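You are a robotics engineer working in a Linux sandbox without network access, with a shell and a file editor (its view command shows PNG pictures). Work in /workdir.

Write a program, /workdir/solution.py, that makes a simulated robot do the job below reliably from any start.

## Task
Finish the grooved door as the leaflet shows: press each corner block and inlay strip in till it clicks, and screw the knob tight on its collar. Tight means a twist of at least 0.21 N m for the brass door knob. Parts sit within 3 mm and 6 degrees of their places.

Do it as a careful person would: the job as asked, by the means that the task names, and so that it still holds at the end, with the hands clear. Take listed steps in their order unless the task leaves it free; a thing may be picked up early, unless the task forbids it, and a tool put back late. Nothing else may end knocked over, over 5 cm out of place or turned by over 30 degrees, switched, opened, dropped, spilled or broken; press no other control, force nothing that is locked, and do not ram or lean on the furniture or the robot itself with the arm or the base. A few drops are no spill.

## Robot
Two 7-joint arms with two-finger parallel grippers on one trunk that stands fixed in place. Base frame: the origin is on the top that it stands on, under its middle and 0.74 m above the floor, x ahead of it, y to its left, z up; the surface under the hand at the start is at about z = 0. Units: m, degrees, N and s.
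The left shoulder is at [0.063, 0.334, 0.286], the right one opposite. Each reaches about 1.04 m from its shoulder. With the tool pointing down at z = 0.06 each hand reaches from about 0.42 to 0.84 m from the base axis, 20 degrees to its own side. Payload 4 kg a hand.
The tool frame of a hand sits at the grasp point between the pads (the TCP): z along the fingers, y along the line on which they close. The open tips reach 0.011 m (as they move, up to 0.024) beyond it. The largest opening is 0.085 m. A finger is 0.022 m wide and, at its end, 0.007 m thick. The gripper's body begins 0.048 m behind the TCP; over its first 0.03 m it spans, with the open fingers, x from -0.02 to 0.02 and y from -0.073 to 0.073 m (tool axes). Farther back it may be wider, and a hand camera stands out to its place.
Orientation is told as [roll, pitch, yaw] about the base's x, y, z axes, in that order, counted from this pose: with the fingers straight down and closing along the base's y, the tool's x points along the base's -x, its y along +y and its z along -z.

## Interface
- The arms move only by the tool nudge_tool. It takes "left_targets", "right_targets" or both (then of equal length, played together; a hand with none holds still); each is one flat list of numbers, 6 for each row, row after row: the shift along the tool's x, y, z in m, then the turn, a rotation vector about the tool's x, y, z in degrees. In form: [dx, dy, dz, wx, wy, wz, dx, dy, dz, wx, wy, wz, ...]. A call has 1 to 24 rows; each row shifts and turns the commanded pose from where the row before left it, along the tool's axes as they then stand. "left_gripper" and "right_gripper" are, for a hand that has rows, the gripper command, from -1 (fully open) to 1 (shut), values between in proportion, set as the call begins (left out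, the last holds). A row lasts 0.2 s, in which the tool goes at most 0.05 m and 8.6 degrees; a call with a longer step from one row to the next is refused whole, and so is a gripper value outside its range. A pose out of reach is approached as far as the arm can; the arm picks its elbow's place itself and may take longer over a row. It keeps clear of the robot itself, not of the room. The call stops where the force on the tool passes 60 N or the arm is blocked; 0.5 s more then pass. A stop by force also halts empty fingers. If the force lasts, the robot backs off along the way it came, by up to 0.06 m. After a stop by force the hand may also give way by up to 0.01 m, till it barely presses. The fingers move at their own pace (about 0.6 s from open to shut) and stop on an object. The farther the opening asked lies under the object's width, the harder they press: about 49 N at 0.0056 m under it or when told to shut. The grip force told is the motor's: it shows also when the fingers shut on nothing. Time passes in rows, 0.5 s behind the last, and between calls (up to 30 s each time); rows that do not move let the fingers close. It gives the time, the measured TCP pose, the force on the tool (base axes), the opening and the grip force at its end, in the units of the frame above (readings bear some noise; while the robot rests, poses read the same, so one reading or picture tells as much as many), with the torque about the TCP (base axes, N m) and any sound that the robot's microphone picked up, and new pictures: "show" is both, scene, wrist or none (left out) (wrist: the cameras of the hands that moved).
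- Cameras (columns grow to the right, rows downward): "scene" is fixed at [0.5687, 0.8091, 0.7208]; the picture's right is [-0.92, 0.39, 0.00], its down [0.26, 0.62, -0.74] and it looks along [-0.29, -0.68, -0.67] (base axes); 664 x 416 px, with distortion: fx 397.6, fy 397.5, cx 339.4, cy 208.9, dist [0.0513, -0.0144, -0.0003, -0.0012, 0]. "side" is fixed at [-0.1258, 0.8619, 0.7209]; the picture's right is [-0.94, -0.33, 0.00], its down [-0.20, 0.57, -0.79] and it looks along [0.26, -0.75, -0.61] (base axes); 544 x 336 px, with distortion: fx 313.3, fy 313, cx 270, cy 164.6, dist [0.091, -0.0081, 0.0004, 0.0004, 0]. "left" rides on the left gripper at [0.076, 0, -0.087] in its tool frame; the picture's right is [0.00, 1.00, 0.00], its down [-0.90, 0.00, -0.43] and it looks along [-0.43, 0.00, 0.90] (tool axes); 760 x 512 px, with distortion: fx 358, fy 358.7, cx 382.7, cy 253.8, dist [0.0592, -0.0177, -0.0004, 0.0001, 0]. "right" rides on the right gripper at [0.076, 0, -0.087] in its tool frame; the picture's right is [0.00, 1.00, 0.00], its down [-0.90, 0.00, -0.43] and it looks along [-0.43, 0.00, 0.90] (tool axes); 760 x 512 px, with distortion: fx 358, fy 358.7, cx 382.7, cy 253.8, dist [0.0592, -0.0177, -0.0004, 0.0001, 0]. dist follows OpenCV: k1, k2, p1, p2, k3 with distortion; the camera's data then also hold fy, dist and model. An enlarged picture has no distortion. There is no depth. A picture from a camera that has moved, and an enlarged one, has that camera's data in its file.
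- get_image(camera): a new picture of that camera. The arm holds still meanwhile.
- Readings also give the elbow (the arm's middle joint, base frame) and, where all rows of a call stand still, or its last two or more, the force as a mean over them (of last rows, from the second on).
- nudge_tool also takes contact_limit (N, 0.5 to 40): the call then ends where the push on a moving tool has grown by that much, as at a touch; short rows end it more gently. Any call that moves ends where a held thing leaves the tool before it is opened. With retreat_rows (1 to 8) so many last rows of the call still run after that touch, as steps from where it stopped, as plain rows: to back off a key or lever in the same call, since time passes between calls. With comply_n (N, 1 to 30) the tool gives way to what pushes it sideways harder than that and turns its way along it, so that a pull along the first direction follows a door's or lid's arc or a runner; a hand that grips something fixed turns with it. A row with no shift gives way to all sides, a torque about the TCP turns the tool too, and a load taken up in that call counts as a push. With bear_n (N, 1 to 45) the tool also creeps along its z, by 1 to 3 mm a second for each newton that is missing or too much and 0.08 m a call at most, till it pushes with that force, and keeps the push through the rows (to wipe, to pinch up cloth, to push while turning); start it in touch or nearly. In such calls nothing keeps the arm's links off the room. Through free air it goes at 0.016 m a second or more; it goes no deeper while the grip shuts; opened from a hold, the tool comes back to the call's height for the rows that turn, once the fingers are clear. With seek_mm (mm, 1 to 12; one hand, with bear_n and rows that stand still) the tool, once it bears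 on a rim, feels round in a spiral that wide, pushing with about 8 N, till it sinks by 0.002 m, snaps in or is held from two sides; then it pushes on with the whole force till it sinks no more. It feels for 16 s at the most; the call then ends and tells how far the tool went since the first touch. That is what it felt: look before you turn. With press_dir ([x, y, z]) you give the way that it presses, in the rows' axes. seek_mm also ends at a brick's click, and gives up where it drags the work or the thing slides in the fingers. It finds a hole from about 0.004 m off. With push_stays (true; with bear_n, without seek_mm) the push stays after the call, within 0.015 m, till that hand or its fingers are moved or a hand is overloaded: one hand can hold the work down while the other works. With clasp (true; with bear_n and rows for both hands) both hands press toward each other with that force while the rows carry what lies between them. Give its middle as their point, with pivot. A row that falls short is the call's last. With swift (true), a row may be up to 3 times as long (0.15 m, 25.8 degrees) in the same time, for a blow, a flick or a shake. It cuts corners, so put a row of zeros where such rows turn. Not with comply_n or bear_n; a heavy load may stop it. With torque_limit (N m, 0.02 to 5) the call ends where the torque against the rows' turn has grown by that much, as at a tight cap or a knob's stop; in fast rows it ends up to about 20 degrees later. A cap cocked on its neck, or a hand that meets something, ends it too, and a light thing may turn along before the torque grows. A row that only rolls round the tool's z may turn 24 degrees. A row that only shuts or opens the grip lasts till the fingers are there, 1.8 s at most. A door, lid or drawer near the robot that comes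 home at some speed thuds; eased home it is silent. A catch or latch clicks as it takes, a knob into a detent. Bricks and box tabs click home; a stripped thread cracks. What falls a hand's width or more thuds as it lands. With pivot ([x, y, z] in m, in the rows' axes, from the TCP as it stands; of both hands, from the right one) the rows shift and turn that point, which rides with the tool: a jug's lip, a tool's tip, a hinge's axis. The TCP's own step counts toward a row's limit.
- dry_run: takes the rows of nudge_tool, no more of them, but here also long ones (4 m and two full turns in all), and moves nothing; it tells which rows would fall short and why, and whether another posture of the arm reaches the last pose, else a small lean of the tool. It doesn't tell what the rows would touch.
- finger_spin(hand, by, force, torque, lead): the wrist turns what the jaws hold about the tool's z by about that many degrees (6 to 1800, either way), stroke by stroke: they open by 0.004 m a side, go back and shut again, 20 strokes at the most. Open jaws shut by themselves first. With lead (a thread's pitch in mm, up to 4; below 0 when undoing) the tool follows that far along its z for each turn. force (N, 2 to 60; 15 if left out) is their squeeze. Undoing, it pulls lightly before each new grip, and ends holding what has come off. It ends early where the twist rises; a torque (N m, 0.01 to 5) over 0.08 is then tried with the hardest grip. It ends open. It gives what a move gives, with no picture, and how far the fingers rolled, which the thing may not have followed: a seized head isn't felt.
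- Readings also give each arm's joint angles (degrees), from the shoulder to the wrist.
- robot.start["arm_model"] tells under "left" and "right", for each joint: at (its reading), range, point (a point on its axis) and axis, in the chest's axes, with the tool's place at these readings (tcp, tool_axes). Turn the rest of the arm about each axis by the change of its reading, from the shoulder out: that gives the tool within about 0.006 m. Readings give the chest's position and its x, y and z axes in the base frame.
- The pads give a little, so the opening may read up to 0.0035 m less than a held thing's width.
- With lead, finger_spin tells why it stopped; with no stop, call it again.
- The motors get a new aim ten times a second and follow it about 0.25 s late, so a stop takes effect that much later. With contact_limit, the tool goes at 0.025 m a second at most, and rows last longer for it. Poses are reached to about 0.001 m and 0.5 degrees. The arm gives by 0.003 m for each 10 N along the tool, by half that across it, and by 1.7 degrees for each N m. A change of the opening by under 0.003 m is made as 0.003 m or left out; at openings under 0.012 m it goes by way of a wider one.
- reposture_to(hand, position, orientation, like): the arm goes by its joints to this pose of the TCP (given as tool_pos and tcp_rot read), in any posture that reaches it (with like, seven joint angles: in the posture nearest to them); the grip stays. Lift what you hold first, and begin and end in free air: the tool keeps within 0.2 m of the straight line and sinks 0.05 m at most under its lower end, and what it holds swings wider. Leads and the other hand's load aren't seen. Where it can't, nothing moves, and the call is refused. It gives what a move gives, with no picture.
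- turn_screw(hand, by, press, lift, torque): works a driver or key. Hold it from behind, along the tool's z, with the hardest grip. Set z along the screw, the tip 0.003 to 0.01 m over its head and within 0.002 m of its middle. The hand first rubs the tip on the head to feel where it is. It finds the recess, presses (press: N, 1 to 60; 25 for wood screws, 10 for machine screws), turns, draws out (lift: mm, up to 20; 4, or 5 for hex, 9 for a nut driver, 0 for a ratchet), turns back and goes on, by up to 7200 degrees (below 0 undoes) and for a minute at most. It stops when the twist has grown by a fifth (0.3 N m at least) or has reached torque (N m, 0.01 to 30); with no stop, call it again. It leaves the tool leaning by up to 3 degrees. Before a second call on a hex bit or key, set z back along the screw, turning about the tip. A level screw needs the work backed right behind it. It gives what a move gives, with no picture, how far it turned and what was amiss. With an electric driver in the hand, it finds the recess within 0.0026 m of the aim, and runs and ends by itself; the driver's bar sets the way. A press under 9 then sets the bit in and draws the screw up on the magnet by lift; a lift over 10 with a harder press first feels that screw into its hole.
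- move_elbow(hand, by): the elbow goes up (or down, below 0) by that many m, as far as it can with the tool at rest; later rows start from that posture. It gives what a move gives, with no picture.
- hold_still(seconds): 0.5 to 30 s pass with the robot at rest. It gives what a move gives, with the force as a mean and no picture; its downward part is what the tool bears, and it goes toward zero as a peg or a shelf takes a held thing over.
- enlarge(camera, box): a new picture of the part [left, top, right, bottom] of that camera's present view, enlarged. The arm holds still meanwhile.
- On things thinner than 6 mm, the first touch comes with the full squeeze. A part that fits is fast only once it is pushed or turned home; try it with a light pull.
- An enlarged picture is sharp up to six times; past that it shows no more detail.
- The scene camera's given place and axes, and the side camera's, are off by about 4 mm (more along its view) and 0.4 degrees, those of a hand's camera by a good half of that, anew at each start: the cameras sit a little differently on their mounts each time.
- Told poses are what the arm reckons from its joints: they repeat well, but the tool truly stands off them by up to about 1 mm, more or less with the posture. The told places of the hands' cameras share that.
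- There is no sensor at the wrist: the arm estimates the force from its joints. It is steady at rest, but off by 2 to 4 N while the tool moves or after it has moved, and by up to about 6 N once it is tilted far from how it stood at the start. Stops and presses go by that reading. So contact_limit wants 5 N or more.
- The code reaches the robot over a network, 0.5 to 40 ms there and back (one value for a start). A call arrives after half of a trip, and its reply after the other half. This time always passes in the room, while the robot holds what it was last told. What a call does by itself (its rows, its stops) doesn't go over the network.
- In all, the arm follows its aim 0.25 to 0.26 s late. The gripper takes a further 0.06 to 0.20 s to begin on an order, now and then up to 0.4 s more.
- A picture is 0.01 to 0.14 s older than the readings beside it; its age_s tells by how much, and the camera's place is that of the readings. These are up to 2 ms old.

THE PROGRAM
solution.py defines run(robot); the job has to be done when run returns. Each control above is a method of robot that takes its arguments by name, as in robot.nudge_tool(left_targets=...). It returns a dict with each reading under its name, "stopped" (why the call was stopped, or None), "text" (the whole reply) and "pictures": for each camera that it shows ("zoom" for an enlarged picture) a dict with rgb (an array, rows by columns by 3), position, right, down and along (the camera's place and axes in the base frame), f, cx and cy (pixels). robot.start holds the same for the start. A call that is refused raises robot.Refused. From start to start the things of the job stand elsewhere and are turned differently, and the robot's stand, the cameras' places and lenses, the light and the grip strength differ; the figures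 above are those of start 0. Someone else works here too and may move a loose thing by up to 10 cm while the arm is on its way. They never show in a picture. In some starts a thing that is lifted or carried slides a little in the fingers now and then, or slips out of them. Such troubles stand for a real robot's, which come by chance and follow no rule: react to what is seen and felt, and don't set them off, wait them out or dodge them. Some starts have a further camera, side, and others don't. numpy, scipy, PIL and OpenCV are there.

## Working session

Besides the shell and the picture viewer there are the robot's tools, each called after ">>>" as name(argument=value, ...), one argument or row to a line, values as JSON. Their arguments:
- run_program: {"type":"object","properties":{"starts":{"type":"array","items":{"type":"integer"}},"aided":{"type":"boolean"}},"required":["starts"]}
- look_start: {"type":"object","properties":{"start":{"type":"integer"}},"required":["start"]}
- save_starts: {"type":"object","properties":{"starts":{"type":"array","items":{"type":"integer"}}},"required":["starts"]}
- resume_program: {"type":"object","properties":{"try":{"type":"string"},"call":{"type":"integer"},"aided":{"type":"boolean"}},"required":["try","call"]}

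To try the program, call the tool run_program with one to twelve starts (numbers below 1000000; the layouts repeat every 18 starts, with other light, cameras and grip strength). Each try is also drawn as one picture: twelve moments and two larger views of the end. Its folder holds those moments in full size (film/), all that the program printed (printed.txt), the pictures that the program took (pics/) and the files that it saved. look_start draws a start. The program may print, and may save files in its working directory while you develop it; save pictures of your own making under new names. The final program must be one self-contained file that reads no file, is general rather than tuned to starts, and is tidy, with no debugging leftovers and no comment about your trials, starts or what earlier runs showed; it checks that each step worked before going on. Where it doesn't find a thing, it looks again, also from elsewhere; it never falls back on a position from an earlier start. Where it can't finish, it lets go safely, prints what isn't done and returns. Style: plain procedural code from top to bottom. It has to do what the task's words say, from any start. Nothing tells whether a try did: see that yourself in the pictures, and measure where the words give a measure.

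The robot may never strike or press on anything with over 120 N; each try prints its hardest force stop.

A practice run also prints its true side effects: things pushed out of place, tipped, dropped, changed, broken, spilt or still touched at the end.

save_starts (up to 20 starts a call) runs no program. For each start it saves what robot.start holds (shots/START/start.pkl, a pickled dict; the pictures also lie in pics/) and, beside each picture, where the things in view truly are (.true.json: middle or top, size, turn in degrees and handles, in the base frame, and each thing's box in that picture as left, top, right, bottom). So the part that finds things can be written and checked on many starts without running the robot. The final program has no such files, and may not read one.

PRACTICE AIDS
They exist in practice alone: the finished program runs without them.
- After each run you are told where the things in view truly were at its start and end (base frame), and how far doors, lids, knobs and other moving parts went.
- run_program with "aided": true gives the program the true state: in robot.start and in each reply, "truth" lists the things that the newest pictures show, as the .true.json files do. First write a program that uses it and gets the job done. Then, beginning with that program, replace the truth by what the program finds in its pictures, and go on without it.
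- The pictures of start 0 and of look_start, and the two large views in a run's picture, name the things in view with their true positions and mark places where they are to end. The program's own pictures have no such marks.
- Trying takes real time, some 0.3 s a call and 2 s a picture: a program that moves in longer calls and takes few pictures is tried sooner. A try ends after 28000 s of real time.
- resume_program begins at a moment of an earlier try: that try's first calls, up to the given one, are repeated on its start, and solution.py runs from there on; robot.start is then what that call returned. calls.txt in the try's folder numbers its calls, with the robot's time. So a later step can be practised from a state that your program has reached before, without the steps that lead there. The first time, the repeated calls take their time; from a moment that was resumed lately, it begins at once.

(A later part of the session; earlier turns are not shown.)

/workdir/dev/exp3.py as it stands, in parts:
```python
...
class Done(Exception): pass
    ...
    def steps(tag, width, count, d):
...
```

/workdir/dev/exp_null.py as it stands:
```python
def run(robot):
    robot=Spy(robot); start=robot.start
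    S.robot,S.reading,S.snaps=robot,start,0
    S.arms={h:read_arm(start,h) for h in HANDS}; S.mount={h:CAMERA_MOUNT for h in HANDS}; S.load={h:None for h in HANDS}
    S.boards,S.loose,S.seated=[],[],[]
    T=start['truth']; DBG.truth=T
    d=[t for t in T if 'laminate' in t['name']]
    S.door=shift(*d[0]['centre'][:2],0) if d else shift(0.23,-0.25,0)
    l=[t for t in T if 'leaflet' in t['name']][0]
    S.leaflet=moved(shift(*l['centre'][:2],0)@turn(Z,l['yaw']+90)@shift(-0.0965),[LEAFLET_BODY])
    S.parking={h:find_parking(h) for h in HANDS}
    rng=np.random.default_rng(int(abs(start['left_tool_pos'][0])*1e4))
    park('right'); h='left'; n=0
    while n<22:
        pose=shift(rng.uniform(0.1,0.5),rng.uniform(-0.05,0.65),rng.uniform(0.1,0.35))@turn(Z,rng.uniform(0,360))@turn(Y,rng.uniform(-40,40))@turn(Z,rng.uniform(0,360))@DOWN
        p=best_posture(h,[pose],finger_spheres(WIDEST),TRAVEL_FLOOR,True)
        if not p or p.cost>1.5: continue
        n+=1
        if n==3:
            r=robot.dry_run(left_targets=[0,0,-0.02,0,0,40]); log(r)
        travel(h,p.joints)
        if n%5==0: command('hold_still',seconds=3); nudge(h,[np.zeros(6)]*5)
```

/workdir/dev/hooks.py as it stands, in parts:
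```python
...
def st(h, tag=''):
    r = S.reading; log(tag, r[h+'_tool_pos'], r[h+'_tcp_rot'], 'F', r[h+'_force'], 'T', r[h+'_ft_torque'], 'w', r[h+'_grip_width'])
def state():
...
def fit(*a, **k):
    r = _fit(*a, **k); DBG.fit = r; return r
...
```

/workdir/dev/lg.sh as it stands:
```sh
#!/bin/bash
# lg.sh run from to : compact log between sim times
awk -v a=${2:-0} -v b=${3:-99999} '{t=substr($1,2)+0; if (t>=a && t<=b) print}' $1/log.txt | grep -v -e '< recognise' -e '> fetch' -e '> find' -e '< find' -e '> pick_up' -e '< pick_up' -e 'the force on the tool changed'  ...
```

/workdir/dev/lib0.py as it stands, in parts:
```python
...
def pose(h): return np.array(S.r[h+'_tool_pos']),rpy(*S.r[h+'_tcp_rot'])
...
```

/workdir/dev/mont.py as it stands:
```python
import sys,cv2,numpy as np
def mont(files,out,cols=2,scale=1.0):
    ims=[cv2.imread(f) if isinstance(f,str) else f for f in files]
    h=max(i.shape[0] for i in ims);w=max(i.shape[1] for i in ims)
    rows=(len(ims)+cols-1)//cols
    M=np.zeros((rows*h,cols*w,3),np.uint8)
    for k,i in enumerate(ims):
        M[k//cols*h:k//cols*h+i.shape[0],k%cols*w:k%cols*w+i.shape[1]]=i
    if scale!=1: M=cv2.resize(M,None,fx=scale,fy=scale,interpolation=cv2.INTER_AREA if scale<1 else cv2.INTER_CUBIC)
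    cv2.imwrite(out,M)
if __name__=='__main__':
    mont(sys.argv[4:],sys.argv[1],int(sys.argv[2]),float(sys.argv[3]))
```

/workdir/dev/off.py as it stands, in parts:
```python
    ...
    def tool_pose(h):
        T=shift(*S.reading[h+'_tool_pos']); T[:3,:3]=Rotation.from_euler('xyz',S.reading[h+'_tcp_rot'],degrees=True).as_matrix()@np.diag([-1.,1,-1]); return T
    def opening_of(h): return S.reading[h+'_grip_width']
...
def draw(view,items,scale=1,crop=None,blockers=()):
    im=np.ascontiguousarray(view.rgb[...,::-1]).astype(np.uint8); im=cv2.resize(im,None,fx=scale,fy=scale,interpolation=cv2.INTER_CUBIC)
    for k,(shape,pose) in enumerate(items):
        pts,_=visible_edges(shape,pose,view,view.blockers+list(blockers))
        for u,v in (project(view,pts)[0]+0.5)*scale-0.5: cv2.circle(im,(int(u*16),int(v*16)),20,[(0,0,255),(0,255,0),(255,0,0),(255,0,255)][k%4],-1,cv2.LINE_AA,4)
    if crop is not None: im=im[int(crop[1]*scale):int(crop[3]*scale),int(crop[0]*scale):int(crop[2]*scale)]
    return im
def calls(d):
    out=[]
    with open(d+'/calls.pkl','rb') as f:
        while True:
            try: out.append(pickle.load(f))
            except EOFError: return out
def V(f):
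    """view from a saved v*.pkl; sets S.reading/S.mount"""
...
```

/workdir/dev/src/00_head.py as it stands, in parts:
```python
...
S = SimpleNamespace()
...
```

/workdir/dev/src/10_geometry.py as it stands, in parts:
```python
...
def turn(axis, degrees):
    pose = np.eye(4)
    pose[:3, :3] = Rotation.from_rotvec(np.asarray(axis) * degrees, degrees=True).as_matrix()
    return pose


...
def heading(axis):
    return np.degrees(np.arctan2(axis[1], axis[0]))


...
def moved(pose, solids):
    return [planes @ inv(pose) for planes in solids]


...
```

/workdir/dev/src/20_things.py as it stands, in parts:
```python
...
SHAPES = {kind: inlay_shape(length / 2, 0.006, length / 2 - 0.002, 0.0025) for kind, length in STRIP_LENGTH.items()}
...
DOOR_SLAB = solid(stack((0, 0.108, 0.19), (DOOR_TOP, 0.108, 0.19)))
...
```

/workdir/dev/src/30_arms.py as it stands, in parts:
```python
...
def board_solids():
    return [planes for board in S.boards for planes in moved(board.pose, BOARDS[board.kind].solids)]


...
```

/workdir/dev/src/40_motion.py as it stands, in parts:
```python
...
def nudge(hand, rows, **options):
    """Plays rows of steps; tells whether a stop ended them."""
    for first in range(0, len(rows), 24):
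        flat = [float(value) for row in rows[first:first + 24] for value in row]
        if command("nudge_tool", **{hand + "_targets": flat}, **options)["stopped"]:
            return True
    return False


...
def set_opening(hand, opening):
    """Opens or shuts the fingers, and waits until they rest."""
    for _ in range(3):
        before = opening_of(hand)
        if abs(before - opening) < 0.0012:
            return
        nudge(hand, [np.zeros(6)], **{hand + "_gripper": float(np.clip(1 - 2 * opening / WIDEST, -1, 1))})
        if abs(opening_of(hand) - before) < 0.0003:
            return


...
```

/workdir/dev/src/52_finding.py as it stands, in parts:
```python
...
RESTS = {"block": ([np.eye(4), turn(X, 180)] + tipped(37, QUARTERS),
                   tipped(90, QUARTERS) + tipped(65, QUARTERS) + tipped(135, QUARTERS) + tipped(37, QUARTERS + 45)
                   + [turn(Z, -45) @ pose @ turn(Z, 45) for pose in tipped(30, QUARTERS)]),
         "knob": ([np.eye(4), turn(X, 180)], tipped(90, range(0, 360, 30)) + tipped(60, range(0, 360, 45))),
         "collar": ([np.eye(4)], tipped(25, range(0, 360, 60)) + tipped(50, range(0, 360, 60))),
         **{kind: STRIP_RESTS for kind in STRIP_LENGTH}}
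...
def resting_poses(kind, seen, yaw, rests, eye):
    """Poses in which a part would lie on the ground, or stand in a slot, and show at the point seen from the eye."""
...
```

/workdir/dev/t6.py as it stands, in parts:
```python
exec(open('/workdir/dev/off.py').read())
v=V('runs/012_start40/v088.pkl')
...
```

```bash
cd /workdir && W=200 dev/lg.sh runs/016_start48 150 900 | grep -v -e take_posture -e see_door -e "< aim" -e feel_towards -e close_on -e "> set_down" -e see_load| head -90
```

```text
[159 #126] > press_home
[165 #130] ! nudge_tool: ['heard: snap']
[165 #130] nudge {'bear_n': 25} P([399.2 269.8 51.9]|[179.9 0. 90.3]) F[-7.7, -11.6, 23.9] w0.0 T [-0.36, -0.11, 0.01]
[167 #132] > fit_part block P([-68. 120. 12.]|[0. 0. 0.])
[172 #134] < examine -> True {block P([ 351.8 -377.9 0.1]|[-0.1 -0. 10.7]) } v40 (cpu 1.0)
[172 #134] < plan_grasp -> {hand=right joints=[ 14. 25. 30. 133. -27. 27. 49.] cost=2.0684 gap=0.0336 load={block grip=P([ 0. 0. 31.6]|[180. 0. 0.])} opening=0.0380} 
[188 #146] > insert
[189 #149] ! nudge_tool: ['stopped in row 3 (right hand): the held thing left the tool
[189 #149] X insert TROUBLE the right hand was stopped: stopped in row 3 (right hand): the held thing left the tool
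[189 #149] > back_off
[192 #151] > fit_part block P([-68. 120. 12.]|[0. 0. 0.])
[192 #151] > press_home
[196 #154] X press_home TROUBLE the block is not in its seat
[196 #154] > back_off
[197 #155] > fit_part block P([-68. 120. 12.]|[0. 0. 0.])
[197 #155] > search_near [0.2632 0.2696 0.012 ]
[212 #162] < examine -> True {block P([278.2 306.6 34. ]|[-179.9 -0.1 55.3]) } v47 
[212 #162] < plan_grasp -> {hand=left joints=[-48. 50. -30. 112. -2. 62. 146.] cost=12.5658 gap=0.0585 load={block grip=P([ 4.1 -0. 18.1]|[ -0. 45. 180.])} opening=0.0380} 
[236 #180] < examine -> True {block P([120. -16.9 12.5]|[ 90.7 -0.1 -150.1]) } v50 (cpu 1.5)
[236 #180] < plan_grasp -> {hand=left joints=[ 51. 69. -45. 73. 22. 93. 144.] cost=12.7300 gap=0.0242 load={block grip=P([-10.1 0. 10.1]|[-45. 0. -90.])} opening=0.0380} 
[258 #199] < examine -> True {block P([172.1 -13.7 12.5]|[ 90. 0.1 -120.3]) } v53 (cpu 1.5)
[258 #199] < plan_grasp -> {hand=right joints=[ 67. 28. 15. 128. -42. 34. -47.] cost=11.5189 gap=0.0492 load={block grip=P([ 9.7 0. 14.5]|[-75. 0. 90.])} opening=0.0380} 
[289 #221] < examine -> True {block P([173.7 -9.6 12.8]|[ 90.1 -0. -90. ]) } v56 (cpu 1.3)
[289 #221] < plan_grasp -> {hand=right joints=[ 58. 32. 0. 118. -20. 40. -42.] cost=11.1495 gap=0.0481 load={block grip=P([ 9.7 0. 14.5]|[-75. 0. 90.])} opening=0.0380} 
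[312 #239] < examine -> True {block P([173.4 -10.1 12.5]|[ 90.1 0. -90.5]) } v59 (cpu 1.4)
[312 #239] < plan_grasp -> {hand=right joints=[ 58. 31. 0. 119. -20. 39. -42.] cost=11.1442 gap=0.0478 load={block grip=P([ 9.7 0. 14.5]|[-75. 0. 90.])} opening=0.0380} 
[334 #257] < examine -> True {block P([173.3 -10. 12.5]|[ 90. -0. -90.6]) } v62 (cpu 1.3)
[334 #257] < plan_grasp -> {hand=right joints=[ 58. 32. 0. 119. -20. 40. -42.] cost=11.1470 gap=0.0480 load={block grip=P([ 9.7 0. 14.5]|[-75. 0. 90.])} opening=0.0380} 
[351 #273] X fit_part TROUBLE the block could not be gripped for its seat
[351 #273] > back_off
[354 #275] > fit_part block P([-68. 120. 12.]|[0. 0. 0.])
[357 #277] < examine -> True {block P([173.2 -9.8 12.6]|[ 90. -0. -90.1]) } v65 (cpu 1.2)
[357 #277] < plan_grasp -> {hand=right joints=[ 58. 32. 0. 119. -20. 40. -41.] cost=11.1525 gap=0.0478 load={block grip=P([ 9.7 0. 14.5]|[-75. 0. 90.])} opening=0.0380} 
[370 #287] ! nudge_tool: ['stopped in row 2 (right hand): the held thing left the tool
[370 #287] X pick_up TROUBLE the right hand was stopped: stopped in row 2 (right hand): the held thing left the tool
[370 #287] > back_off
[371 #288] > fit_part block P([-68. 120. 12.]|[0. 0. 0.])
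[371 #288] > search_near [ 0.1672 -0.0102 0.0855]
[379 #295] < examine -> False {block P([151.6 25.8 0. ]|[ 0. 0. 60.]) } v69 (cpu 1.2)
[383 #297] < examine -> False {block P([ 269.4 -154.4 6. ]|[ 0. 0. 60.]) } v70 (cpu 1.3)
[386 #299] < examine -> False {block P([235.6 -28.2 12. ]|[0. 0. 0.]) } v71 (cpu 1.2)
[386 #299] > survey
[466 #337] > back_off
[526 #353] > back_off
[533 #354] < survey -> None P([331.6 149.6 -0. ]|[ 0. -0. -0.1]) boards 2 long strip[0.216 0.58 ] knob[ 0.263 -0.216] collar[ 0.348 -0.274] brass strip[0.26 0.372] short strip[ 0.418 -0.264] long stri
[586 #366] < examine -> False {block P([428.7 -26. 12. ]|[0. 0. 0.]) } v92 (cpu 6.7)
[589 #368] < examine -> False {block P([430.4 5.7 12. ]|[0. 0. 0.]) } v93 (cpu 1.4)
[592 #370] < examine -> False {block P([152.4 25.7 0. ]|[ 0. 0. 60.]) } v94 (cpu 1.4)
[592 #370] X fit_part TROUBLE no block was found
[592 #370] > back_off
[595 #371] > fit_part block P([-68. 120. 12.]|[0. 0. 0.])
[595 #371] > survey
[762 #439] > back_off
[772 #440] < survey -> None P([330.5 149.7 -0. ]|[-0. -0. -0.]) boards 2 long strip[0.216 0.581] knob[ 0.262 -0.218] collar[ 0.346 -0.274] brass strip[0.263 0.37 ] long strip[0.329 0.411] short strip[
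[795 #442] < examine -> False {block P([423.9 -24.9 12. ]|[0. 0. 0.]) } v123 (cpu 1.6)
[795 #442] X fit_part TROUBLE no block was found
[795 #442] > back_off
[798 #443] > fit_part block P([-68. 120. 12.]|[0. 0. 0.])
[798 #443] > survey
```

```bash
cd /workdir && W=200 dev/lg.sh runs/016_start40 3100 3500 | grep -v -e take_posture -e see_door -e "< aim" -e close_on | sed -e 's/F\[[^]]*\]//' | cut -c1-260 | tail -70
```

```text
[3109 #2337] nudge {'torque_limit': 0.4} P([ 330. -110.2 63.9]|[ 179.9 0.2 -104.7])  w0.0297 T [-0.07, -0.17, -0.19]
[3123 #2343] nudge {'torque_limit': 0.4} P([ 330.7 -108.7 63.6]|[ 179.9 0. -105.1])  w0.0297 T [0.08, -0.25, -0.16]
[3139 #2349] nudge {'torque_limit': 0.4} P([ 330.5 -109.5 64.2]|[-180. 0.3 -104.6])  w0.0297 T [0.47, -0.26, -0.18]
[3157 #2355] nudge {'torque_limit': 0.4} P([ 330.3 -109.4 63.9]|[ 179.9 0. -105. ])  w0.0297 T [0.05, -0.2, -0.23]
[3173 #2361] nudge {'torque_limit': 0.4} P([ 330.4 -109.3 63.8]|[ 179.9 0. -104.7])  w0.0297 T [0.03, -0.47, -0.3]
[3188 #2367] nudge {'torque_limit': 0.4} P([ 330. -109.7 63.6]|[-179.9 0. -104.9])  w0.0297 T [0.02, -0.15, -0.34]
[3203 #2373] ! nudge_tool: ['stopped in row 24 (right hand): the torque grew by the amount asked
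[3203 #2373] nudge {'torque_limit': 0.4} P([ 329.9 -109.6 64.6]|[-180. -0.1 -97.8])  w0.0297 T [0.37, -0.13, -0.55]
[3234 #2395] ! nudge_tool: ['stopped in row 3 (right hand): the torque grew by the amount asked
[3234 #2395] nudge {'torque_limit': 0.4} P([ 330.1 -109.1 64.8]|[179.9 0.1 66.7])  w0.0289 T [-0.16, -0.33, -0.75]
[3248 #2412] nudge {'torque_limit': 0.4} P([ 330. -109.8 64.4]|[-179.9 0.1 33.7])  w0.0292 T [0.17, -0.37, -0.67]
[3264 #2429] nudge {'torque_limit': 0.4} P([ 331.3 -108.6 64.9]|[-179.8 -0.4 31.4])  w0.0292 T [0.27, -0.12, -0.7]
[3280 #2446] nudge {'torque_limit': 0.4} P([ 330. -109.4 64.5]|[180. -0.1 29.2])  w0.0292 T [0.43, -0.24, -0.43]
[3295 #2463] nudge {'torque_limit': 0.4} P([ 330.8 -108.5 64.7]|[-179.9 0.1 25.3])  w0.0292 T [-0.08, -0.34, -0.33]
[3315 #2480] nudge {'torque_limit': 0.4} P([ 329.9 -110.5 64.2]|[179.7 0.1 -68.1])  w0.0297 T [0.39, -0.04, -0.29]
[3339 #2497] nudge {'torque_limit': 0.4} P([ 329.5 -108.8 65.5]|[ 179.7 0.1 -101.5])  w0.0297 T [-0.06, -0.19, -0.16]
[3359 #2514] nudge {'torque_limit': 0.4} P([ 331. -109.7 64.6]|[-179.9 0.1 -14.1])  w0.0297 T [0.04, -0.31, -0.56]
[3375 #2531] nudge {'torque_limit': 0.4} P([ 330.6 -109.2 64.4]|[-179.9 0.1 14. ])  w0.0297 T [0.35, -0.28, -0.53]
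[3379 #2533] X screw_tight TROUBLE the knob did not get tight
[3379 #2533] > back_off
[3381 #2535] > fit_part knob P([ 0. -160. 26.]|[0. 0. 0.])
[3381 #2535] > screw_tight
[3381 #2535] < plan_stroke -> {hand=right joints=[ 39. 23. 0. 121. 0. 36. 36.] cost=0.7794 gap=0.1016 grip=P([ 0. 0. 38.7]|[180. 0. 75.]) sweep=180} 
[3384 #2539] < see_on_stud -> [2] [ 0.3297 -0.1095 0.0269] 0.6 share 0.93 n 98 v401 
[3390 #2544] ! nudge_tool: ['stopped in row 2 (right hand): the torque grew by the amount asked
[3390 #2544] nudge {'torque_limit': 0.4} P([ 329.7 -109.2 64.9]|[179.8 -0.1 74.5])  w0.0297 T [-0.1, -0.55, -0.29]
[3405 #2565] < see_on_stud -> [2] [ 0.3296 -0.1094 0.0272] 1.0 share 0.93 n 100 v403 
[3408 #2566] END seated 11 cpu 256
```

```bash
cd /workdir && cat > dev/kn.py <<'E'
exec(open('/workdir/dev/off.py').read())
for d in sys.argv[1:]:
    C=calls(d); out=[]; line=''
    idx=[i for i,(n,k,r) in enumerate(C) if 'torque_limit' in k]
    if not idx: continue
    print(d)
    h='left' if 'left_targets' in C[idx[0]][1] else 'right'
    for i in range(idx[0],min(len(C),idx[-1]+25)):
        n,k,r=C[i]
        if n!='nudge_tool' or h+'_targets' not in k: continue
        t=k[h+'_targets']; Tz=r[h+'_ft_torque'][2]; yaw=r[h+'_tcp_rot'][2]
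        if 'torque_limit' in k: line+=' [%s %.0f %.2f]'%('STOP' if r['stopped'] else 'end',yaw,Tz)
        elif len(t)==6 and 2<abs(t[5])<4: line+=' %.2f'%Tz
        elif k.get(h+'_gripper')==1: line+=' |shut %.2f'%Tz
        elif h+'_gripper' in k: line+=' open %.2f'%Tz
    print(line.replace(' |','\n   '))
E
python3 dev/kn.py runs/016_start40 runs/016_start38 runs/016_start41 runs/016_start36
```

```text
runs/016_start40
 [end 75 -0.12] open -0.13
   shut -0.30
   shut -0.31 [end 75 -0.25] open -0.27
   shut -0.28
   shut -0.27 [end 75 -0.24] open -0.13
   shut -0.36
   shut -0.35 [end 75 -0.17] open -0.24
   shut -0.20
   shut -0.21 [end 75 -0.22] open -0.25
   shut -0.33
   shut -0.32 [end 75 -0.19] open -0.20
   shut -0.23
   shut -0.23 [end 75 -0.16] open -0.20
   shut -0.21
   shut -0.19 [end 75 -0.18] open -0.12
   shut -0.39
   shut -0.38 [end 75 -0.23] open -0.25
   shut -0.22
   shut -0.22 [end 75 -0.30] open -0.27
   shut -0.24
   shut -0.27 [end 75 -0.34] open -0.28
   shut -0.22
   shut -0.21 [STOP 82 -0.55] open -0.29
   shut -0.13
   shut 0.11 0.17 0.14 0.15 0.14 0.06 -0.11 0.21 0.39 0.50 0.42 0.62 0.35 [end 78 0.30] open -0.12
   shut -0.02
   shut -0.44 [STOP -113 -0.75] open -0.33
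   shut -0.51
   shut -0.16 -0.02 -0.12 0.18 0.45 0.67 0.44 0.32 0.33 -0.04 0.04 0.01 -0.10 [STOP -146 -0.67] open -0.38
   shut -0.34
   shut -0.40 0.10 -0.10 0.01 0.31 0.63 0.49 0.42 0.35 0.25 0.24 -0.01 -0.08 [STOP -149 -0.70] open -0.24
   shut -0.43
   shut -0.61 0.23 0.07 -0.10 0.19 0.42 0.66 0.48 0.58 0.25 0.21 0.05 0.01 [STOP -151 -0.43] open -0.32
   shut -0.33
   shut -0.33 0.23 0.05 0.08 -0.02 0.34 0.53 0.60 0.32 0.31 0.25 -0.35 0.12 [STOP -155 -0.33] open -0.33
   shut 0.05
   shut 0.05 0.21 0.18 0.08 -0.01 -0.12 0.17 0.48 0.55 0.50 0.37 0.25 0.19 [STOP 112 -0.29] open -0.27
   shut -0.05
   shut -0.37 0.37 0.35 0.30 0.02 -0.08 0.06 0.28 0.63 0.47 -0.21 0.30 0.29 [STOP 78 -0.16] open -0.22
   shut -0.40
   shut 0.11 0.47 0.26 0.09 0.11 0.09 -0.24 0.14 0.18 0.57 0.53 0.31 0.24 [STOP 166 -0.56] open -0.33
   shut -0.17
   shut -0.28 0.38 0.44 0.38 0.11 -0.07 0.05 -0.13 0.06 0.47 0.76 0.46 0.24 [STOP -166 -0.53] open -0.26 open -0.35
   shut -0.30
   shut 0.30 [STOP -106 -0.29] open -0.22
   shut -0.03
   shut 0.08
   shut -0.07 0.48 0.48 0.32 0.04 0.07 0.18 0.03 -0.02 0.21 0.52 0.57 0.58 open -0.12
runs/016_start38
 [end 90 0.16] open 0.06
   shut -0.10
   shut -0.11 [end 90 0.08] open 0.10
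   shut 0.00
   shut -0.01 [end 90 -0.01] open -0.01
   shut 0.01
   shut 0.01 [end 89 -0.04] open -0.07
   shut -0.09
   shut -0.08 [end 90 -0.04] open -0.07
   shut -0.07
   shut -0.05 [end 90 0.02] open 0.06
   shut -0.10
   shut -0.10 [end 89 0.13] open 0.14
   shut 0.10
   shut 0.10 [end 90 0.18] open 0.12
   shut 0.00
   shut 0.01 [end 90 0.07] open 0.11
   shut -0.03
   shut -0.07 [end 90 -0.01] open -0.08
   shut -0.03
   shut -0.02 [end 89 0.11] open 0.09
   shut 0.17
   shut 0.14 [end 90 0.37] open 0.08
   shut -0.09
   shut -0.16 [STOP -98 -0.24] open 0.00
   shut 0.19
   shut -0.27 0.05 0.17 0.45 0.45 0.22 0.40 0.46 0.49 0.18 0.44 0.64 0.62 [STOP 140 -0.26] open -0.10
   shut -0.11
   shut -0.39 0.19 0.48 0.45 0.86 0.26 0.70 0.63 open -0.01
runs/016_start41
 [end 90 0.07] open 0.08
   shut -0.14
   shut -0.13 [end 90 0.02] open 0.01
   shut -0.13
   shut -0.13 [end 90 0.01] open -0.06
   shut 0.05
   shut 0.05 [end 90 0.08] open 0.04
   shut -0.04
   shut -0.04 [end 90 -0.12] open -0.02
   shut 0.04
   shut 0.04 [end 90 0.11] open 0.00
   shut 0.04
   shut 0.04 [end 90 0.06] open 0.00
   shut -0.09
   shut -0.10 [end 90 0.03] open 0.01
   shut -0.09
   shut -0.11 [end 90 0.04] open 0.04
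   shut -0.03
   shut -0.03 [end 90 0.16] open 0.14
   shut 0.02
   shut 0.01 [end 90 0.04] open 0.08
   shut 0.16
   shut 0.15 [end 90 0.09] open 0.07
   shut 0.03
   shut 0.04 [STOP 91 -0.29] open -0.07
   shut -0.04
   shut 0.22 0.41 0.74 0.40 0.62 0.48 0.41 0.46 0.26 0.30 0.49 0.74 open 0.00
runs/016_start36
 [end 120 -0.04] open 0.00
   shut 0.01
   shut 0.01 [end 120 -0.03] open -0.03
   shut -0.03
   shut -0.03 [end 120 -0.03] open -0.02
   shut 0.10
   shut 0.10 [end 120 -0.07] open -0.07
   shut -0.01
   shut -0.01 [end 120 0.01] open 0.05
   shut -0.07
   shut -0.07 [end 120 0.04] open 0.04
   shut 0.07
   shut 0.06 [end 120 -0.04] open 0.00
   shut 0.01
   shut 0.01 [end 120 -0.04] open -0.04
   shut -0.04
   shut -0.03 [end 120 -0.07] open -0.05
   shut -0.04
   shut -0.05 [end 120 -0.03] open 0.03
   shut -0.09
   shut -0.08 [end 120 -0.10] open -0.10
   shut -0.10
   shut -0.10 [end 120 0.22] open -0.01
   shut -0.09
   shut 0.02 [STOP -70 -0.47] open 0.02
   shut 0.12
   shut 0.08 0.48 0.27 0.53 0.71 0.79 open 0.10
```

```bash
cd /workdir
W=170 dev/lg.sh runs/016_start50 0 2600 | grep -e examine -e TROUBLE -e "> back_off" -e search_near -e "> survey" -e "> drag" | awk 'NR<25 || NR>95' | cut -c1-150 | head -90
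```

```text
[0 #2] > survey
[66 #28] < examine -> True {block P([ 609. -216.4 0.1]|[-0.2 0. 64. ]) } v18 
[108 #65] < examine -> True {block P([117.3 18.6 16. ]|[-180. -0. 9.6]) } v25 
[121 #70] X pick_up TROUBLE the block is no longer where it was
[121 #70] > back_off
[131 #76] < examine -> True {block P([ 87.7 -35.9 -0. ]|[ 0.3 0. 28.3]) } v27 
[142 #87] X fit_part TROUBLE the left hand was stopped: stopped in row 4 (left hand): the held thing left the tool
[142 #87] > back_off
[144 #88] > search_near [ 0.1588 -0.0623 0.1014]
[164 #98] < examine -> True {block P([152.5 -48.3 16.2]|[-179.6 0.4 39.5]) } v32 
[194 #119] < examine -> True {block P([115.7 18. 0.1]|[ 0. -0.2 9.8]) } v35 
[229 #154] < examine -> True {block P([134. 95.3 12.7]|[89.9 0.2 59.8]) } v42 (cpu 1.5)
[245 #167] X set_down TROUBLE the right hand was stopped: stopped in row 4 (right hand): the held thing left the tool
[245 #167] > back_off
[246 #168] > search_near [0.2533 0.0755 0.129 ]
[267 #178] < examine -> True {block P([195.5 121.2 19. ]|[139.2 -0.3 38.6]) } v47 (cpu 1.5)
[294 #199] < examine -> True {block P([148.4 -9.2 12.1]|[ 90.2 -0.1 -90. ]) } v50 (cpu 1.4)
[319 #218] < examine -> True {block P([147.4 -13.2 12.2]|[ 90.2 0. -119.7]) } v53 (cpu 1.5)
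[345 #239] < examine -> True {block P([147. -13.7 12.2]|[ 90.2 0.1 -120.7]) } v56 (cpu 1.4)
[368 #257] < examine -> True {block P([146.8 -13.1 12.4]|[ 90.2 0. -119.9]) } v59 (cpu 1.2)
[392 #276] < examine -> True {block P([147.5 -12.3 12.4]|[ 90.3 0. -120. ]) } v62 (cpu 1.2)
[411 #292] X fit_part TROUBLE the block could not be gripped for its seat
[411 #292] > back_off
[418 #296] < examine -> True {block P([147.1 -12.8 12.4]|[ 90.2 0.1 -119.9]) } v65 (cpu 1.3)
[1870 #1336] < examine -> True {block P([146.7 -5.2 12.7]|[ 90.2 -0.3 -60.2]) } v247 (cpu 1.5)
[1895 #1354] < examine -> True {block P([147.7 -4.9 12.7]|[ 90.2 -0.3 -60.4]) } v250 (cpu 1.7)
[1920 #1375] < examine -> True {block P([146.7 -4.7 12.7]|[ 90.2 -0.3 -60.4]) } v253 (cpu 1.6)
[1944 #1393] < examine -> True {block P([147. -4.7 12.8]|[ 90.1 -0.3 -59.7]) } v256 (cpu 1.6)
[1967 #1411] < examine -> True {block P([146.6 -4.7 12.7]|[ 90.1 -0.3 -59.9]) } v259 (cpu 1.5)
[1992 #1431] < examine -> True {block P([146.8 -4.3 12.7]|[ 90.2 -0.3 -59.9]) } v262 (cpu 1.6)
[2011 #1447] X fit_part TROUBLE the block could not be gripped for its seat
[2011 #1447] > back_off
[2019 #1451] < examine -> True {block P([146.8 -4.6 12.6]|[ 90.2 -0.3 -59.5]) } v265 (cpu 1.7)
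[2042 #1469] < examine -> True {block P([147.3 -5.5 12.6]|[ 90.2 -0.3 -59.8]) } v268 (cpu 1.7)
[2056 #1479] X pick_up TROUBLE the right hand was stopped: stopped in row 2 (right hand): the held thing left the tool
[2056 #1479] > back_off
[2058 #1480] > search_near [ 0.1426 -0.0079 0.0864]
[2067 #1487] < examine -> True {block P([143.7 -4.6 7. ]|[ 84. 9.1 -63.6]) } v272 (cpu 1.7)
[2072 #1490] X pick_up TROUBLE the block is no longer where it was
[2072 #1490] > back_off
[2084 #1497] < examine -> False {block P([143.7 -4.6 7. ]|[ 84. 9.1 -63.6]) } v274 (cpu 1.6)
[2084 #1497] > search_near [ 0.1366 -0.0082 0.0078]
[2089 #1502] > survey
[2302 #1581] X fit_part TROUBLE no block was found
[2302 #1581] > back_off
[2323 #1582] > survey
[2489 #1651] X fit_part TROUBLE no block was found
[2489 #1651] > back_off
```

```bash
cd /workdir && W=200 dev/lg.sh runs/016_start48 386 535 | head -40; for s in 36 39 42 44 46 47; do echo == $s; W=170 dev/lg.sh runs/016_start$s | grep -B4 -e TROUBLE | cut -c1-170; done
```

```text
[386 #299] < examine -> False {block P([235.6 -28.2 12. ]|[0. 0. 0.]) } v71 (cpu 1.2)
[386 #299] > survey
[398 #304] < take_posture right [ 33.5473 -15.8369 -15. 116.6953 -1.6021 74.3026 -29.7616] -> None 
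[446 #325] < take_posture left [ 9.6623 -6.1541 2.6667 120.7024 -4.3612 65.5917 93.9628] -> None 
[449 #326] < take_posture left [-49.3753 -9.7083 8.8333 123.4048 -3.0223 66.4834 96.0255] -> None 
[453 #327] < take_posture left [-108.413 -13.2624 15. 126.1073 -1.6835 67.3751 98.0883] -> None 
[466 #337] > back_off
[505 #343] < take_posture right [ 23.4788 -19.5498 -9.7925 33.6764 14.1352 78.4075 28.7816] -> None 
[508 #344] < take_posture right [ -3.3359 -12.4081 -9.9927 14. 11.5839 41.3625 24.8749] -> None 
[510 #345] < take_posture right [-13.1262 -19.3768 -1.3683 14. 12.4747 24.0686 12.9772] -> None 
[513 #346] < take_posture right [-65.4174 -19.3192 5.8136 20.0644 9.5866 22.4008 63.0646] -> None 
[516 #347] < take_posture right [-117.7087 -19.2615 12.9956 26.1289 6.6986 20.733 113.152 ] -> None 
[520 #348] < take_posture right [-170. -19.2038 20.1776 32.1933 3.8106 19.0652 163.2393] -> None 
[522 #349] < take_posture right [-160.612 -12.4439 25.0888 83.0005 -0.3029 41.8079 159.1366] -> None 
[525 #350] < take_posture right [-151.2239 -5.684 30. 133.8077 -4.4163 64.5507 155.0339] -> None 
[526 #353] > back_off
[533 #354] < survey -> None P([331.6 149.6 -0. ]|[ 0. -0. -0.1]) boards 2 long strip[0.216 0.58 ] knob[ 0.263 -0.216] collar[ 0.348 -0.274] brass strip[0.26 0.372] short strip[ 0.418 -0.264] long stri
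== 36
[326 #241] < plan_grasp -> {hand=right joints=[ 68. 57. 0. 57. 1. 67. -68.] cost=2.1329 gap=0.0795 load={long strip grip=P([-21.2 -0. 32. ]|[180. 0. 0.])} opening=0.0260}
[337 #250] < feel_towards -> 0.0002 P([300.5 260.5 38.4]|[179.6 0. 0. ]) F[-1.8, -1.5, 1.0] w0.026 
[338 #252] < close_on -> None P([300.5 260.5 38.5]|[179.6 0. 0. ]) F[-1.6, -1.5, 1.4] w0.0121 
[341 #254] ! nudge_tool: ['stopped in row 2 (right hand): the held thing left the tool
[341 #254] X pick_up TROUBLE the right hand was stopped: stopped in row 2 (right hand): the held thing left the tool
--
[628 #452] > fit_part collar P([ 0. -160. 18.]|[0. 0. 0.])
[640 #456] < examine -> True {collar P([ 91.9 -224.2 0.1]|[-0.1 -0.1 0.4]) } v95 
[640 #456] < plan_grasp -> {hand=left joints=[ 81. 41. -15. 100. 33. 30. 129.] cost=3.1055 gap=0.0222 load={collar grip=P([ 7. -0. 25.7]|[-166.1 -5.7 111.8])} opening=0.0
[649 #462] < feel_towards -> 0.0005 P([ 92. -223.9 26.4]|[179.7 15. 112.9]) F[0.7, 0.3, 0.7] w0.048 
[652 #464] X close_on TROUBLE the fingers did not close properly on the collar
== 39
== 42
[132 #101] nudge {'bear_n': 25} P([262.6 29.7 51.7]|[-179.9 -0.1 -29.7]) F[-2.7, 5.8, 25.5] w0.0 T [-0.11, 0.3, 0.23]
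[134 #103] > fit_part block P([ 68. 120. 12.]|[0. 0. 0.])
[141 #106] < examine -> True {block P([ 598.5 -199.7 0.1]|[-0. 0.2 30.7]) } v34 
[141 #106] < plan_grasp -> {hand=right joints=[14. 46. 0. 81. 0. 53. 17.] cost=1.8005 gap=0.0656 load={block grip=P([ 0. 0. 31.6]|[180. 0. 0.])} opening=0.0380} 
[145 #109] X pick_up TROUBLE the block is no longer where it was
--
[569 #455] < feel_towards -> 0.0007 P([ 349.4 -240.2 25.3]|[-179.8 -0.1 -57.7]) F[0.7, -0.5, 2.1] w0.0476 
[571 #457] < close_on -> None P([ 349.4 -240.5 26. ]|[-179.6 0.3 -57.8]) F[0.9, -0.7, 0.1] w0.034 
[573 #460] < see_load -> P([ 349.2 -240.1 58. ]|[ 0. 0.1 -57.7]) grip change [-0.4 -0.23 -1.16 -0.48 -0.14 0.12] share 0.82 n 82 v103 
[575 #461] ! nudge_tool: ['stopped in row 5 (right hand): the held thing left the tool
[575 #461] X fit_part TROUBLE the right hand was stopped: stopped in row 5 (right hand): the held thing left the tool
== 44
[312 #234] nudge {'bear_n': 35} P([260.7 50. 51.7]|[179.9 -0.1 -60.2]) F[-3.6, -8.2, 35.0] w0.0 T [-0.47, 0.27, 0.13]
[314 #236] > fit_part short strip P([ 0. -120. 12.]|[0. 0. 0.])
[325 #240] < examine -> True {short strip P([ 192.2 -249.7 6.3]|[-89.8 -0.1 93. ]) } v58 
[325 #240] < plan_grasp -> {hand=left joints=[77. 46. 0. 82. -0. 52. 10.] cost=6.2790 gap=0.0418 load={short strip grip=P([43.5 -8. 19.9]|[ 90. 0. 180.])} opening=0.0300}
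[330 #243] X pick_up TROUBLE the short strip is no longer where it was
== 46
[240 #168] < survey -> None P([328.5 150.4 0. ]|[-0. 0. -0.]) boards 2 knob[ 0.376 -0.275] brass strip[0.354 0.617] long strip[0.243 0.432] collar[0.184 0.021] long strip
[258 #171] < examine -> True {block P([649.6 -98.3 0.2]|[ 0. -0.1 23.4]) } v51 
[258 #171] < plan_grasp -> {hand=right joints=[ 13. 58. 0. 56. -16. 69. -73.] cost=4.6116 gap=0.0089 load={block grip=P([ 2.6 0. 34.3]|[165. -0. -90.])} opening=0.0380} 
[267 #179] < feel_towards -> 0.0006 P([ 651.9 -103.8 33.8]|[180. 15.2 -66.5]) F[-0.3, 0.3, 1.0] w0.0375 
[269 #181] X close_on TROUBLE the fingers did not close properly on the block
== 47
[391 #259] < examine -> True {long strip P([256.3 399.7 11. ]|[1.4 0.5 8.1]) } v61 
[391 #259] < plan_grasp -> {hand=left joints=[-14. 26. 0. 127. 4. 43. 2.] cost=3.0604 gap=0.0832 load={long strip grip=P([-17.9 0. 40.1]|[180. 15. 0.])} opening=0.0260} 
[401 #267] < feel_towards -> 0.0012 P([284. 401.7 44.3]|[-178.6 15.7 8.7]) F[2.9, 0.8, -1.5] w0.026 
[403 #268] ! nudge_tool: ['stopped in row 1 (left hand): the held thing left the tool
[404 #269] X close_on TROUBLE the fingers did not close properly on the long strip
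```

```bash
cd /workdir && W=150 dev/lg.sh runs/016_start36 640 690 | grep -e examine -e TROUBLE; W=150 dev/lg.sh runs/016_start46 255 300 | grep -e examine -e TROUBLE;  W=150 dev/lg.sh runs/016_start47 388 440 | grep -e examine -e TROUBLE; grep "< survey" runs/016_start46/log.txt | cut -c1-500; for s in 36 38 39 41 42 44 47 49; do grep "< survey" runs/016_start$s/log.txt | cut -c1-14; done
cat > dev/t6.py <<'E'
exec(open('/workdir/dev/off.py').read())
ims=[]
for k,f in enumerate(['016_start48/v069','016_start48/v094','016_start50/v025','016_start50/v272','016_start50/v274','016_start50/v047']):
    v=V('runs/%s.pkl'%f)
    cv2.imwrite('/tmp/m%d.png'%k,v.rgb[...,::-1])
    print(f,[(t['centre'],t['yaw'],t['tilt']) for t in v.truth if t['name']=='corner block'])
mont(['/tmp/m%d.png'%k for k in range(6)],'/tmp/a.png',3,0.55)
E
python3 dev/t6.py
```

```text
[640 #456] < examine -> True {collar P([ 91.9 -224.2 0.1]|[-0.1 -0.1 0.4]) } v95 
[652 #464] X close_on TROUBLE the fingers did not close properly on the collar
[659 #468] < examine -> False {collar P([382.8 355.1 12. ]|[0. 0. 0.]) } v97 
[665 #470] < examine -> False {collar P([ 91.9 -224.2 0.1]|[-0.2 -0.1 0.5]) } v98 
[685 #479] < examine -> True {collar P([ 124.2 -132.5 0.1]|[-0.1 -0. -0. ]) } v101 
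[258 #171] < examine -> True {block P([649.6 -98.3 0.2]|[ 0. -0.1 23.4]) } v51 
[269 #181] X close_on TROUBLE the fingers did not close properly on the block
[274 #185] < examine -> False {block P([649.6 -98.4 0.2]|[ 0.1 0. 23.5]) } v53 (cpu 1.5)
[282 #192] < examine -> True {block P([ 592.6 -169.1 2.4]|[ 36.9 -0.1 130.1]) } v56 
[391 #259] < examine -> True {long strip P([256.3 399.7 11. ]|[1.4 0.5 8.1]) } v61 
[404 #269] X close_on TROUBLE the fingers did not close properly on the long strip
[410 #273] < examine -> True {long strip P([255.1 399. 8.7]|[2. 0.2 8. ]) } v63 
[50 #24] < survey -> None P([329.3 149.4   0. ]|[-0.  -0.   0.3]) boards 2 brass strip[0.354 0.616] knob[ 0.376 -0.278] long strip[0.328 0.377] collar[0.188 0.018] block[ 0.65 -0.1 ] block[ 0.566 -0.126] block[ 0.062 -0.142] block[ 0.516 -0.266] short strip[ 0.198 -0.296] long strip[0.24  0.429] short strip[0.469 0.012] (cpu 11.2)
[240 #168]  < survey -> None P([328.5 150.4   0. ]|[-0.  0. -0.]) boards 2 knob[ 0.376 -0.275] brass strip[0.354 0.617] long strip[0.243 0.432] collar[0.184 0.021] long strip[0.328 0.375] short strip[ 0.198 -0.295] short strip[0.47  0.014] block[ 0.65  -0.099] (cpu 11.9)
[63 #30] < sur
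[48 #25] < sur
[63 #30] < sur
[236 #163]  < 
[45 #22] < sur
[39 #23] < sur
[44 #23] < sur
[50 #25] < sur
[284 #181]  < 
[42 #20] < sur
016_start48/v069 [([0.262, 0.03, 0.02], 90.0, 0), ([0.398, 0.03, 0.02], -180.0, 0), ([0.155, 0.025, 0.012], -163.0, 90), ([0.398, 0.27, 0.02], 90.0, 0)]
016_start48/v094 [([0.262, 0.03, 0.02], 90.0, 0), ([0.398, 0.03, 0.02], -180.0, 0), ([0.155, 0.025, 0.012], -163.0, 90), ([0.398, 0.27, 0.02], 90.0, 0)]
016_start50/v025 [([0.088, -0.036, 0.008], -62.0, 0), ([0.584, -0.349, 0.008], -61.0, 0), ([0.116, 0.018, 0.008], 100.0, 0), ([0.398, -0.069, 0.02], -90.0, 0)]
016_start50/v272 [([0.141, -0.009, 0.012], 120.0, 90), ([0.398, 0.171, 0.02], 0.0, 0), ([0.262, -0.07, 0.02], 90.0, 0), ([0.398, -0.069, 0.02], -90.0, 0)]
016_start50/v274 [([0.141, -0.009, 0.012], 120.0, 90), ([0.398, 0.171, 0.02], 0.0, 0), ([0.262, -0.07, 0.02], 90.0, 0), ([0.398, -0.069, 0.02], -90.0, 0)]
016_start50/v047 [([0.199, 0.117, 0.013], 129.0, 139), ([0.584, -0.349, 0.008], -61.0, 0), ([0.262, -0.07, 0.02], 90.0, 0), ([0.398, -0.069, 0.02], -90.0, 0)][ WARN:0@0.351] global loadsave.cpp:1063 imwrite_ Unsupported depth image for selected encoder is fallbacked to CV_8U.
```

View /tmp/a.png

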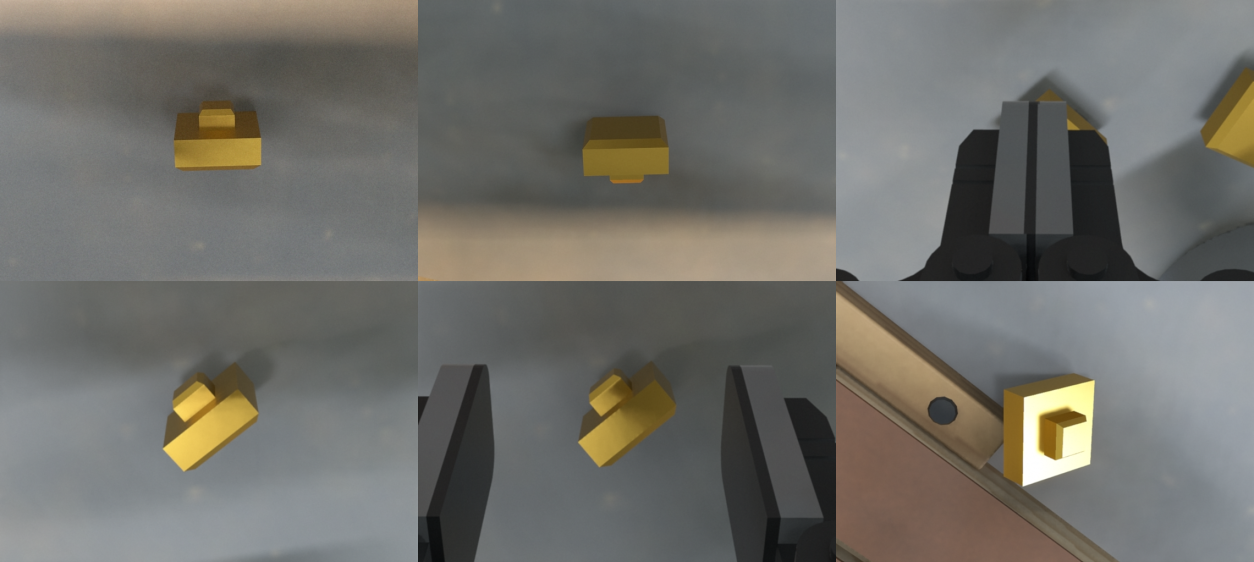

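```bash
cd /workdir && cat > dev/t6.py <<'E'
exec(open('/workdir/dev/off.py').read())
v=V('runs/016_start47/v061.pkl')
print([(b.kind,b.pose[:2,3],heading(b.pose[:3,0]),b.share) for b in S.boards])
print([(t['name'],t['centre'],t['yaw']) for t in v.truth if 'long' in t['name']])
for p in S.loose:
    if p.kind=='long strip':
        print(p.pose[:3,3],p.seen,p.yaw, p.merit)
        part=p
blockers = moved(S.door, [DOOR_SLAB]) + board_solids() + S.leaflet
items=[]
for rests,fr in zip(RESTS['long strip'],(0.1,1)):
  for g in resting_poses('long strip',part.seen,part.yaw,rests,v.eye):
    r=fit(SHAPES['long strip'],g,[v],[0.006,0.004,0.003*fr,12*fr,12*fr,3],[0.002,0.001,0.0005,0.00025],turn(Z,part.yaw),blockers)
    print(g[:3,3],r.pose[:3,3],Rotation.from_matrix(r.pose[:3,:3]).as_euler('xyz',degrees=True).round(1),'%.2f %.1f %d'%(r.share,r.score,r.count))
    items.append(r)
cv2.imwrite('/tmp/a.png',draw(v,[(SHAPES['long strip'],items[0].pose)],1.6,blockers=blockers))
E
python3 dev/t6.py; for s in 41 47 46; do W=170 dev/lg.sh runs/016_start$s | grep -e examine -e "survey" -e search_near -e TROUBLE | cut -c1-110 | head -12; done
```

```text
[('short board', array([ 0.2971, -0.1913]), np.float64(-0.14098917447308412), np.float64(0.5599248624194358)), ('long board', array([0.2557, 0.3986]), np.float64(8.127141552528082), np.float64(0.6473543039316589))]
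[('long inlay strip', [0.348, 0.1, 0.02], -90.0), ('long inlay strip', [0.256, 0.399, 0.014], 8.0), ('long strip board', [0.256, 0.399, 0.006], -82.0)]
[0.2563 0.4006 0.006 ] [0.2565 0.3994 0.023 ] 7.499999999999999 0.9408024202346802
[0.2565 0.3994 0.006 ] [0.256  0.3993 0.0058] [0.3 0.  8.1] 0.63 26.8 82
[0.2554 0.4074 0.018 ] [0.2542 0.409  0.018 ] [89.9  0.   8.1] 0.44 11.4 82
[0.2575 0.3915 0.018 ] [0.2577 0.3917 0.0177] [-89.    0.1   8.1] 0.37 5.8 82
[0.2565 0.3995 0.028 ] [0.258  0.3961 0.0281] [-179.9    0.1    6. ] 0.22 -9.1 110
[0.2559 0.4034 0.0125] [0.2563 0.3997 0.011 ] [1.4 0.5 8.1] 0.71 42.7 104
[0.257  0.3955 0.0125] [0.2554 0.3987 0.0084] [-1.8  1.1  8. ] 0.70 41.5 104
[0.2555 0.4063 0.0142] [0.2559 0.4056 0.0127] [61.6 -0.3  8.1] 0.35 5.2 102
[0.2574 0.3926 0.0142] [0.2572 0.3932 0.0145] [-60.8   0.3   8. ] 0.35 5.6 102
[0.2557 0.4051 0.0261] [0.2473 0.4033 0.0258] [138.   -8.7   7.8] 0.32 2.0 110
[0.2572 0.3938 0.0261] [0.2582 0.3946 0.0262] [-143.9   -0.1    8.1] 0.44 18.8 132
[0 #2] > survey
[45 #22] < survey -> None P([330.5 149.3 0. ]|[-0. 0. -0.2]) boards 2 knob[ 0.448 -0.341] long strip[0.378 0.6
[64 #25] < examine -> True {block P([476.6 27. -0. ]|[-0.1 -0. 21.1]) } v16 (cpu 1.0)
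[102 #69] < examine -> True {block P([487.9 -34.2 -0.1]|[-0.1 -0.1 7.6]) } v25 
[145 #114] < examine -> True {block P([ 316.6 -232.6 0. ]|[ 0. 0. 38.7]) } v34 
[190 #153] < examine -> True {block P([ 387.3 -265.6 -0. ]|[ 0. 0. 40.9]) } v41 
[232 #190] < examine -> True {long strip P([307.1 441.5 10.7]|[-0.2 1.2 2.9]) } v48 
[246 #205] X fit_part TROUBLE the left hand was stopped: stopped in row 1 (left hand): the held thing left the
[248 #206] > search_near [0.3348 0.4392 0.1008]
[256 #213] < examine -> True {long strip P([307.5 437. 17.7]|[-89.5 0.2 2.1]) } v53 
[329 #271] < examine -> True {long strip P([378.4 611. 6. ]|[-90. -0.2 168.2]) } v62 
[399 #322] < examine -> True {short strip P([110.9 -17. 6.1]|[-90.3 0. 75.1]) } v70 
[0 #2] > survey
[50 #25] < survey -> None P([279.9 100.1 -0. ]|[ 0. 0. -0.]) boards 2 knob[ 0.528 -0.283] brass strip[0.247 0.
[76 #31] < examine -> True {block P([ 306.7 -114.9 2.5]|[37. 0. 7.8]) } v17 (cpu 4.0)
[124 #70] < examine -> False {block P([ 283.7 -291.1 0. ]|[ 0. 0. 60.]) } v24 
[124 #70] > search_near [ 0.2837 -0.2911 0.008 ]
[134 #77] < examine -> True {block P([ 282.9 -288.8 0.1]|[ 0. 0. 56.]) } v27 
[183 #117] < examine -> True {block P([496.4 -94.2 -0. ]|[-0. -0. 30.7]) } v34 
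[232 #157] < examine -> False {block P([373.7 -83.3 12. ]|[0. 0. 0.]) } v41 (cpu 1.5)
[232 #157] > survey
[284 #181] < survey -> None P([281. 100. 0.]|[-0. -0. 0.2]) boards 2 knob[ 0.526 -0.283] collar[ 0.448 -0.281]
[304 #186] < examine -> True {block P([ 464.4 -155.1 0.1]|[ 0.1 0. 17.3]) } v49 
[348 #222] < examine -> True {long strip P([262. 355.6 6. ]|[ 0.7 -0. 7.8]) } v56 
[0 #2] > survey
[50 #24] < survey -> None P([329.3 149.4 0. ]|[-0. -0. 0.3]) boards 2 brass strip[0.354 0.616] knob[ 0.376 -0.
[62 #26] < examine -> True {block P([ 565.5 -124.8 0. ]|[-0.1 -0. 10.5]) } v17 
[98 #61] < examine -> True {block P([ 61.2 -141.8 0. ]|[-0. -0. 45.]) } v24 
[152 #100] < examine -> False {block P([649.9 -99.6 0. ]|[ 0. 0. 30.]) } v31 
[152 #100] > search_near [ 0.6499 -0.0996 0.008 ]
[160 #107] < examine -> True {block P([ 516.1 -264.5 0. ]|[-0.1 -0. 15.1]) } v34 
[198 #145] < examine -> False {block P([429.9 -29.6 12. ]|[0. 0. 0.]) } v41 (cpu 1.5)
[198 #145] > survey
[240 #168] < survey -> None P([328.5 150.4 0. ]|[-0. 0. -0.]) boards 2 knob[ 0.376 -0.275] brass strip[0.354 0
[258 #171] < examine -> True {block P([649.6 -98.3 0.2]|[ 0. -0.1 23.4]) } v51 
[269 #181] X close_on TROUBLE the fingers did not close properly on the block
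```

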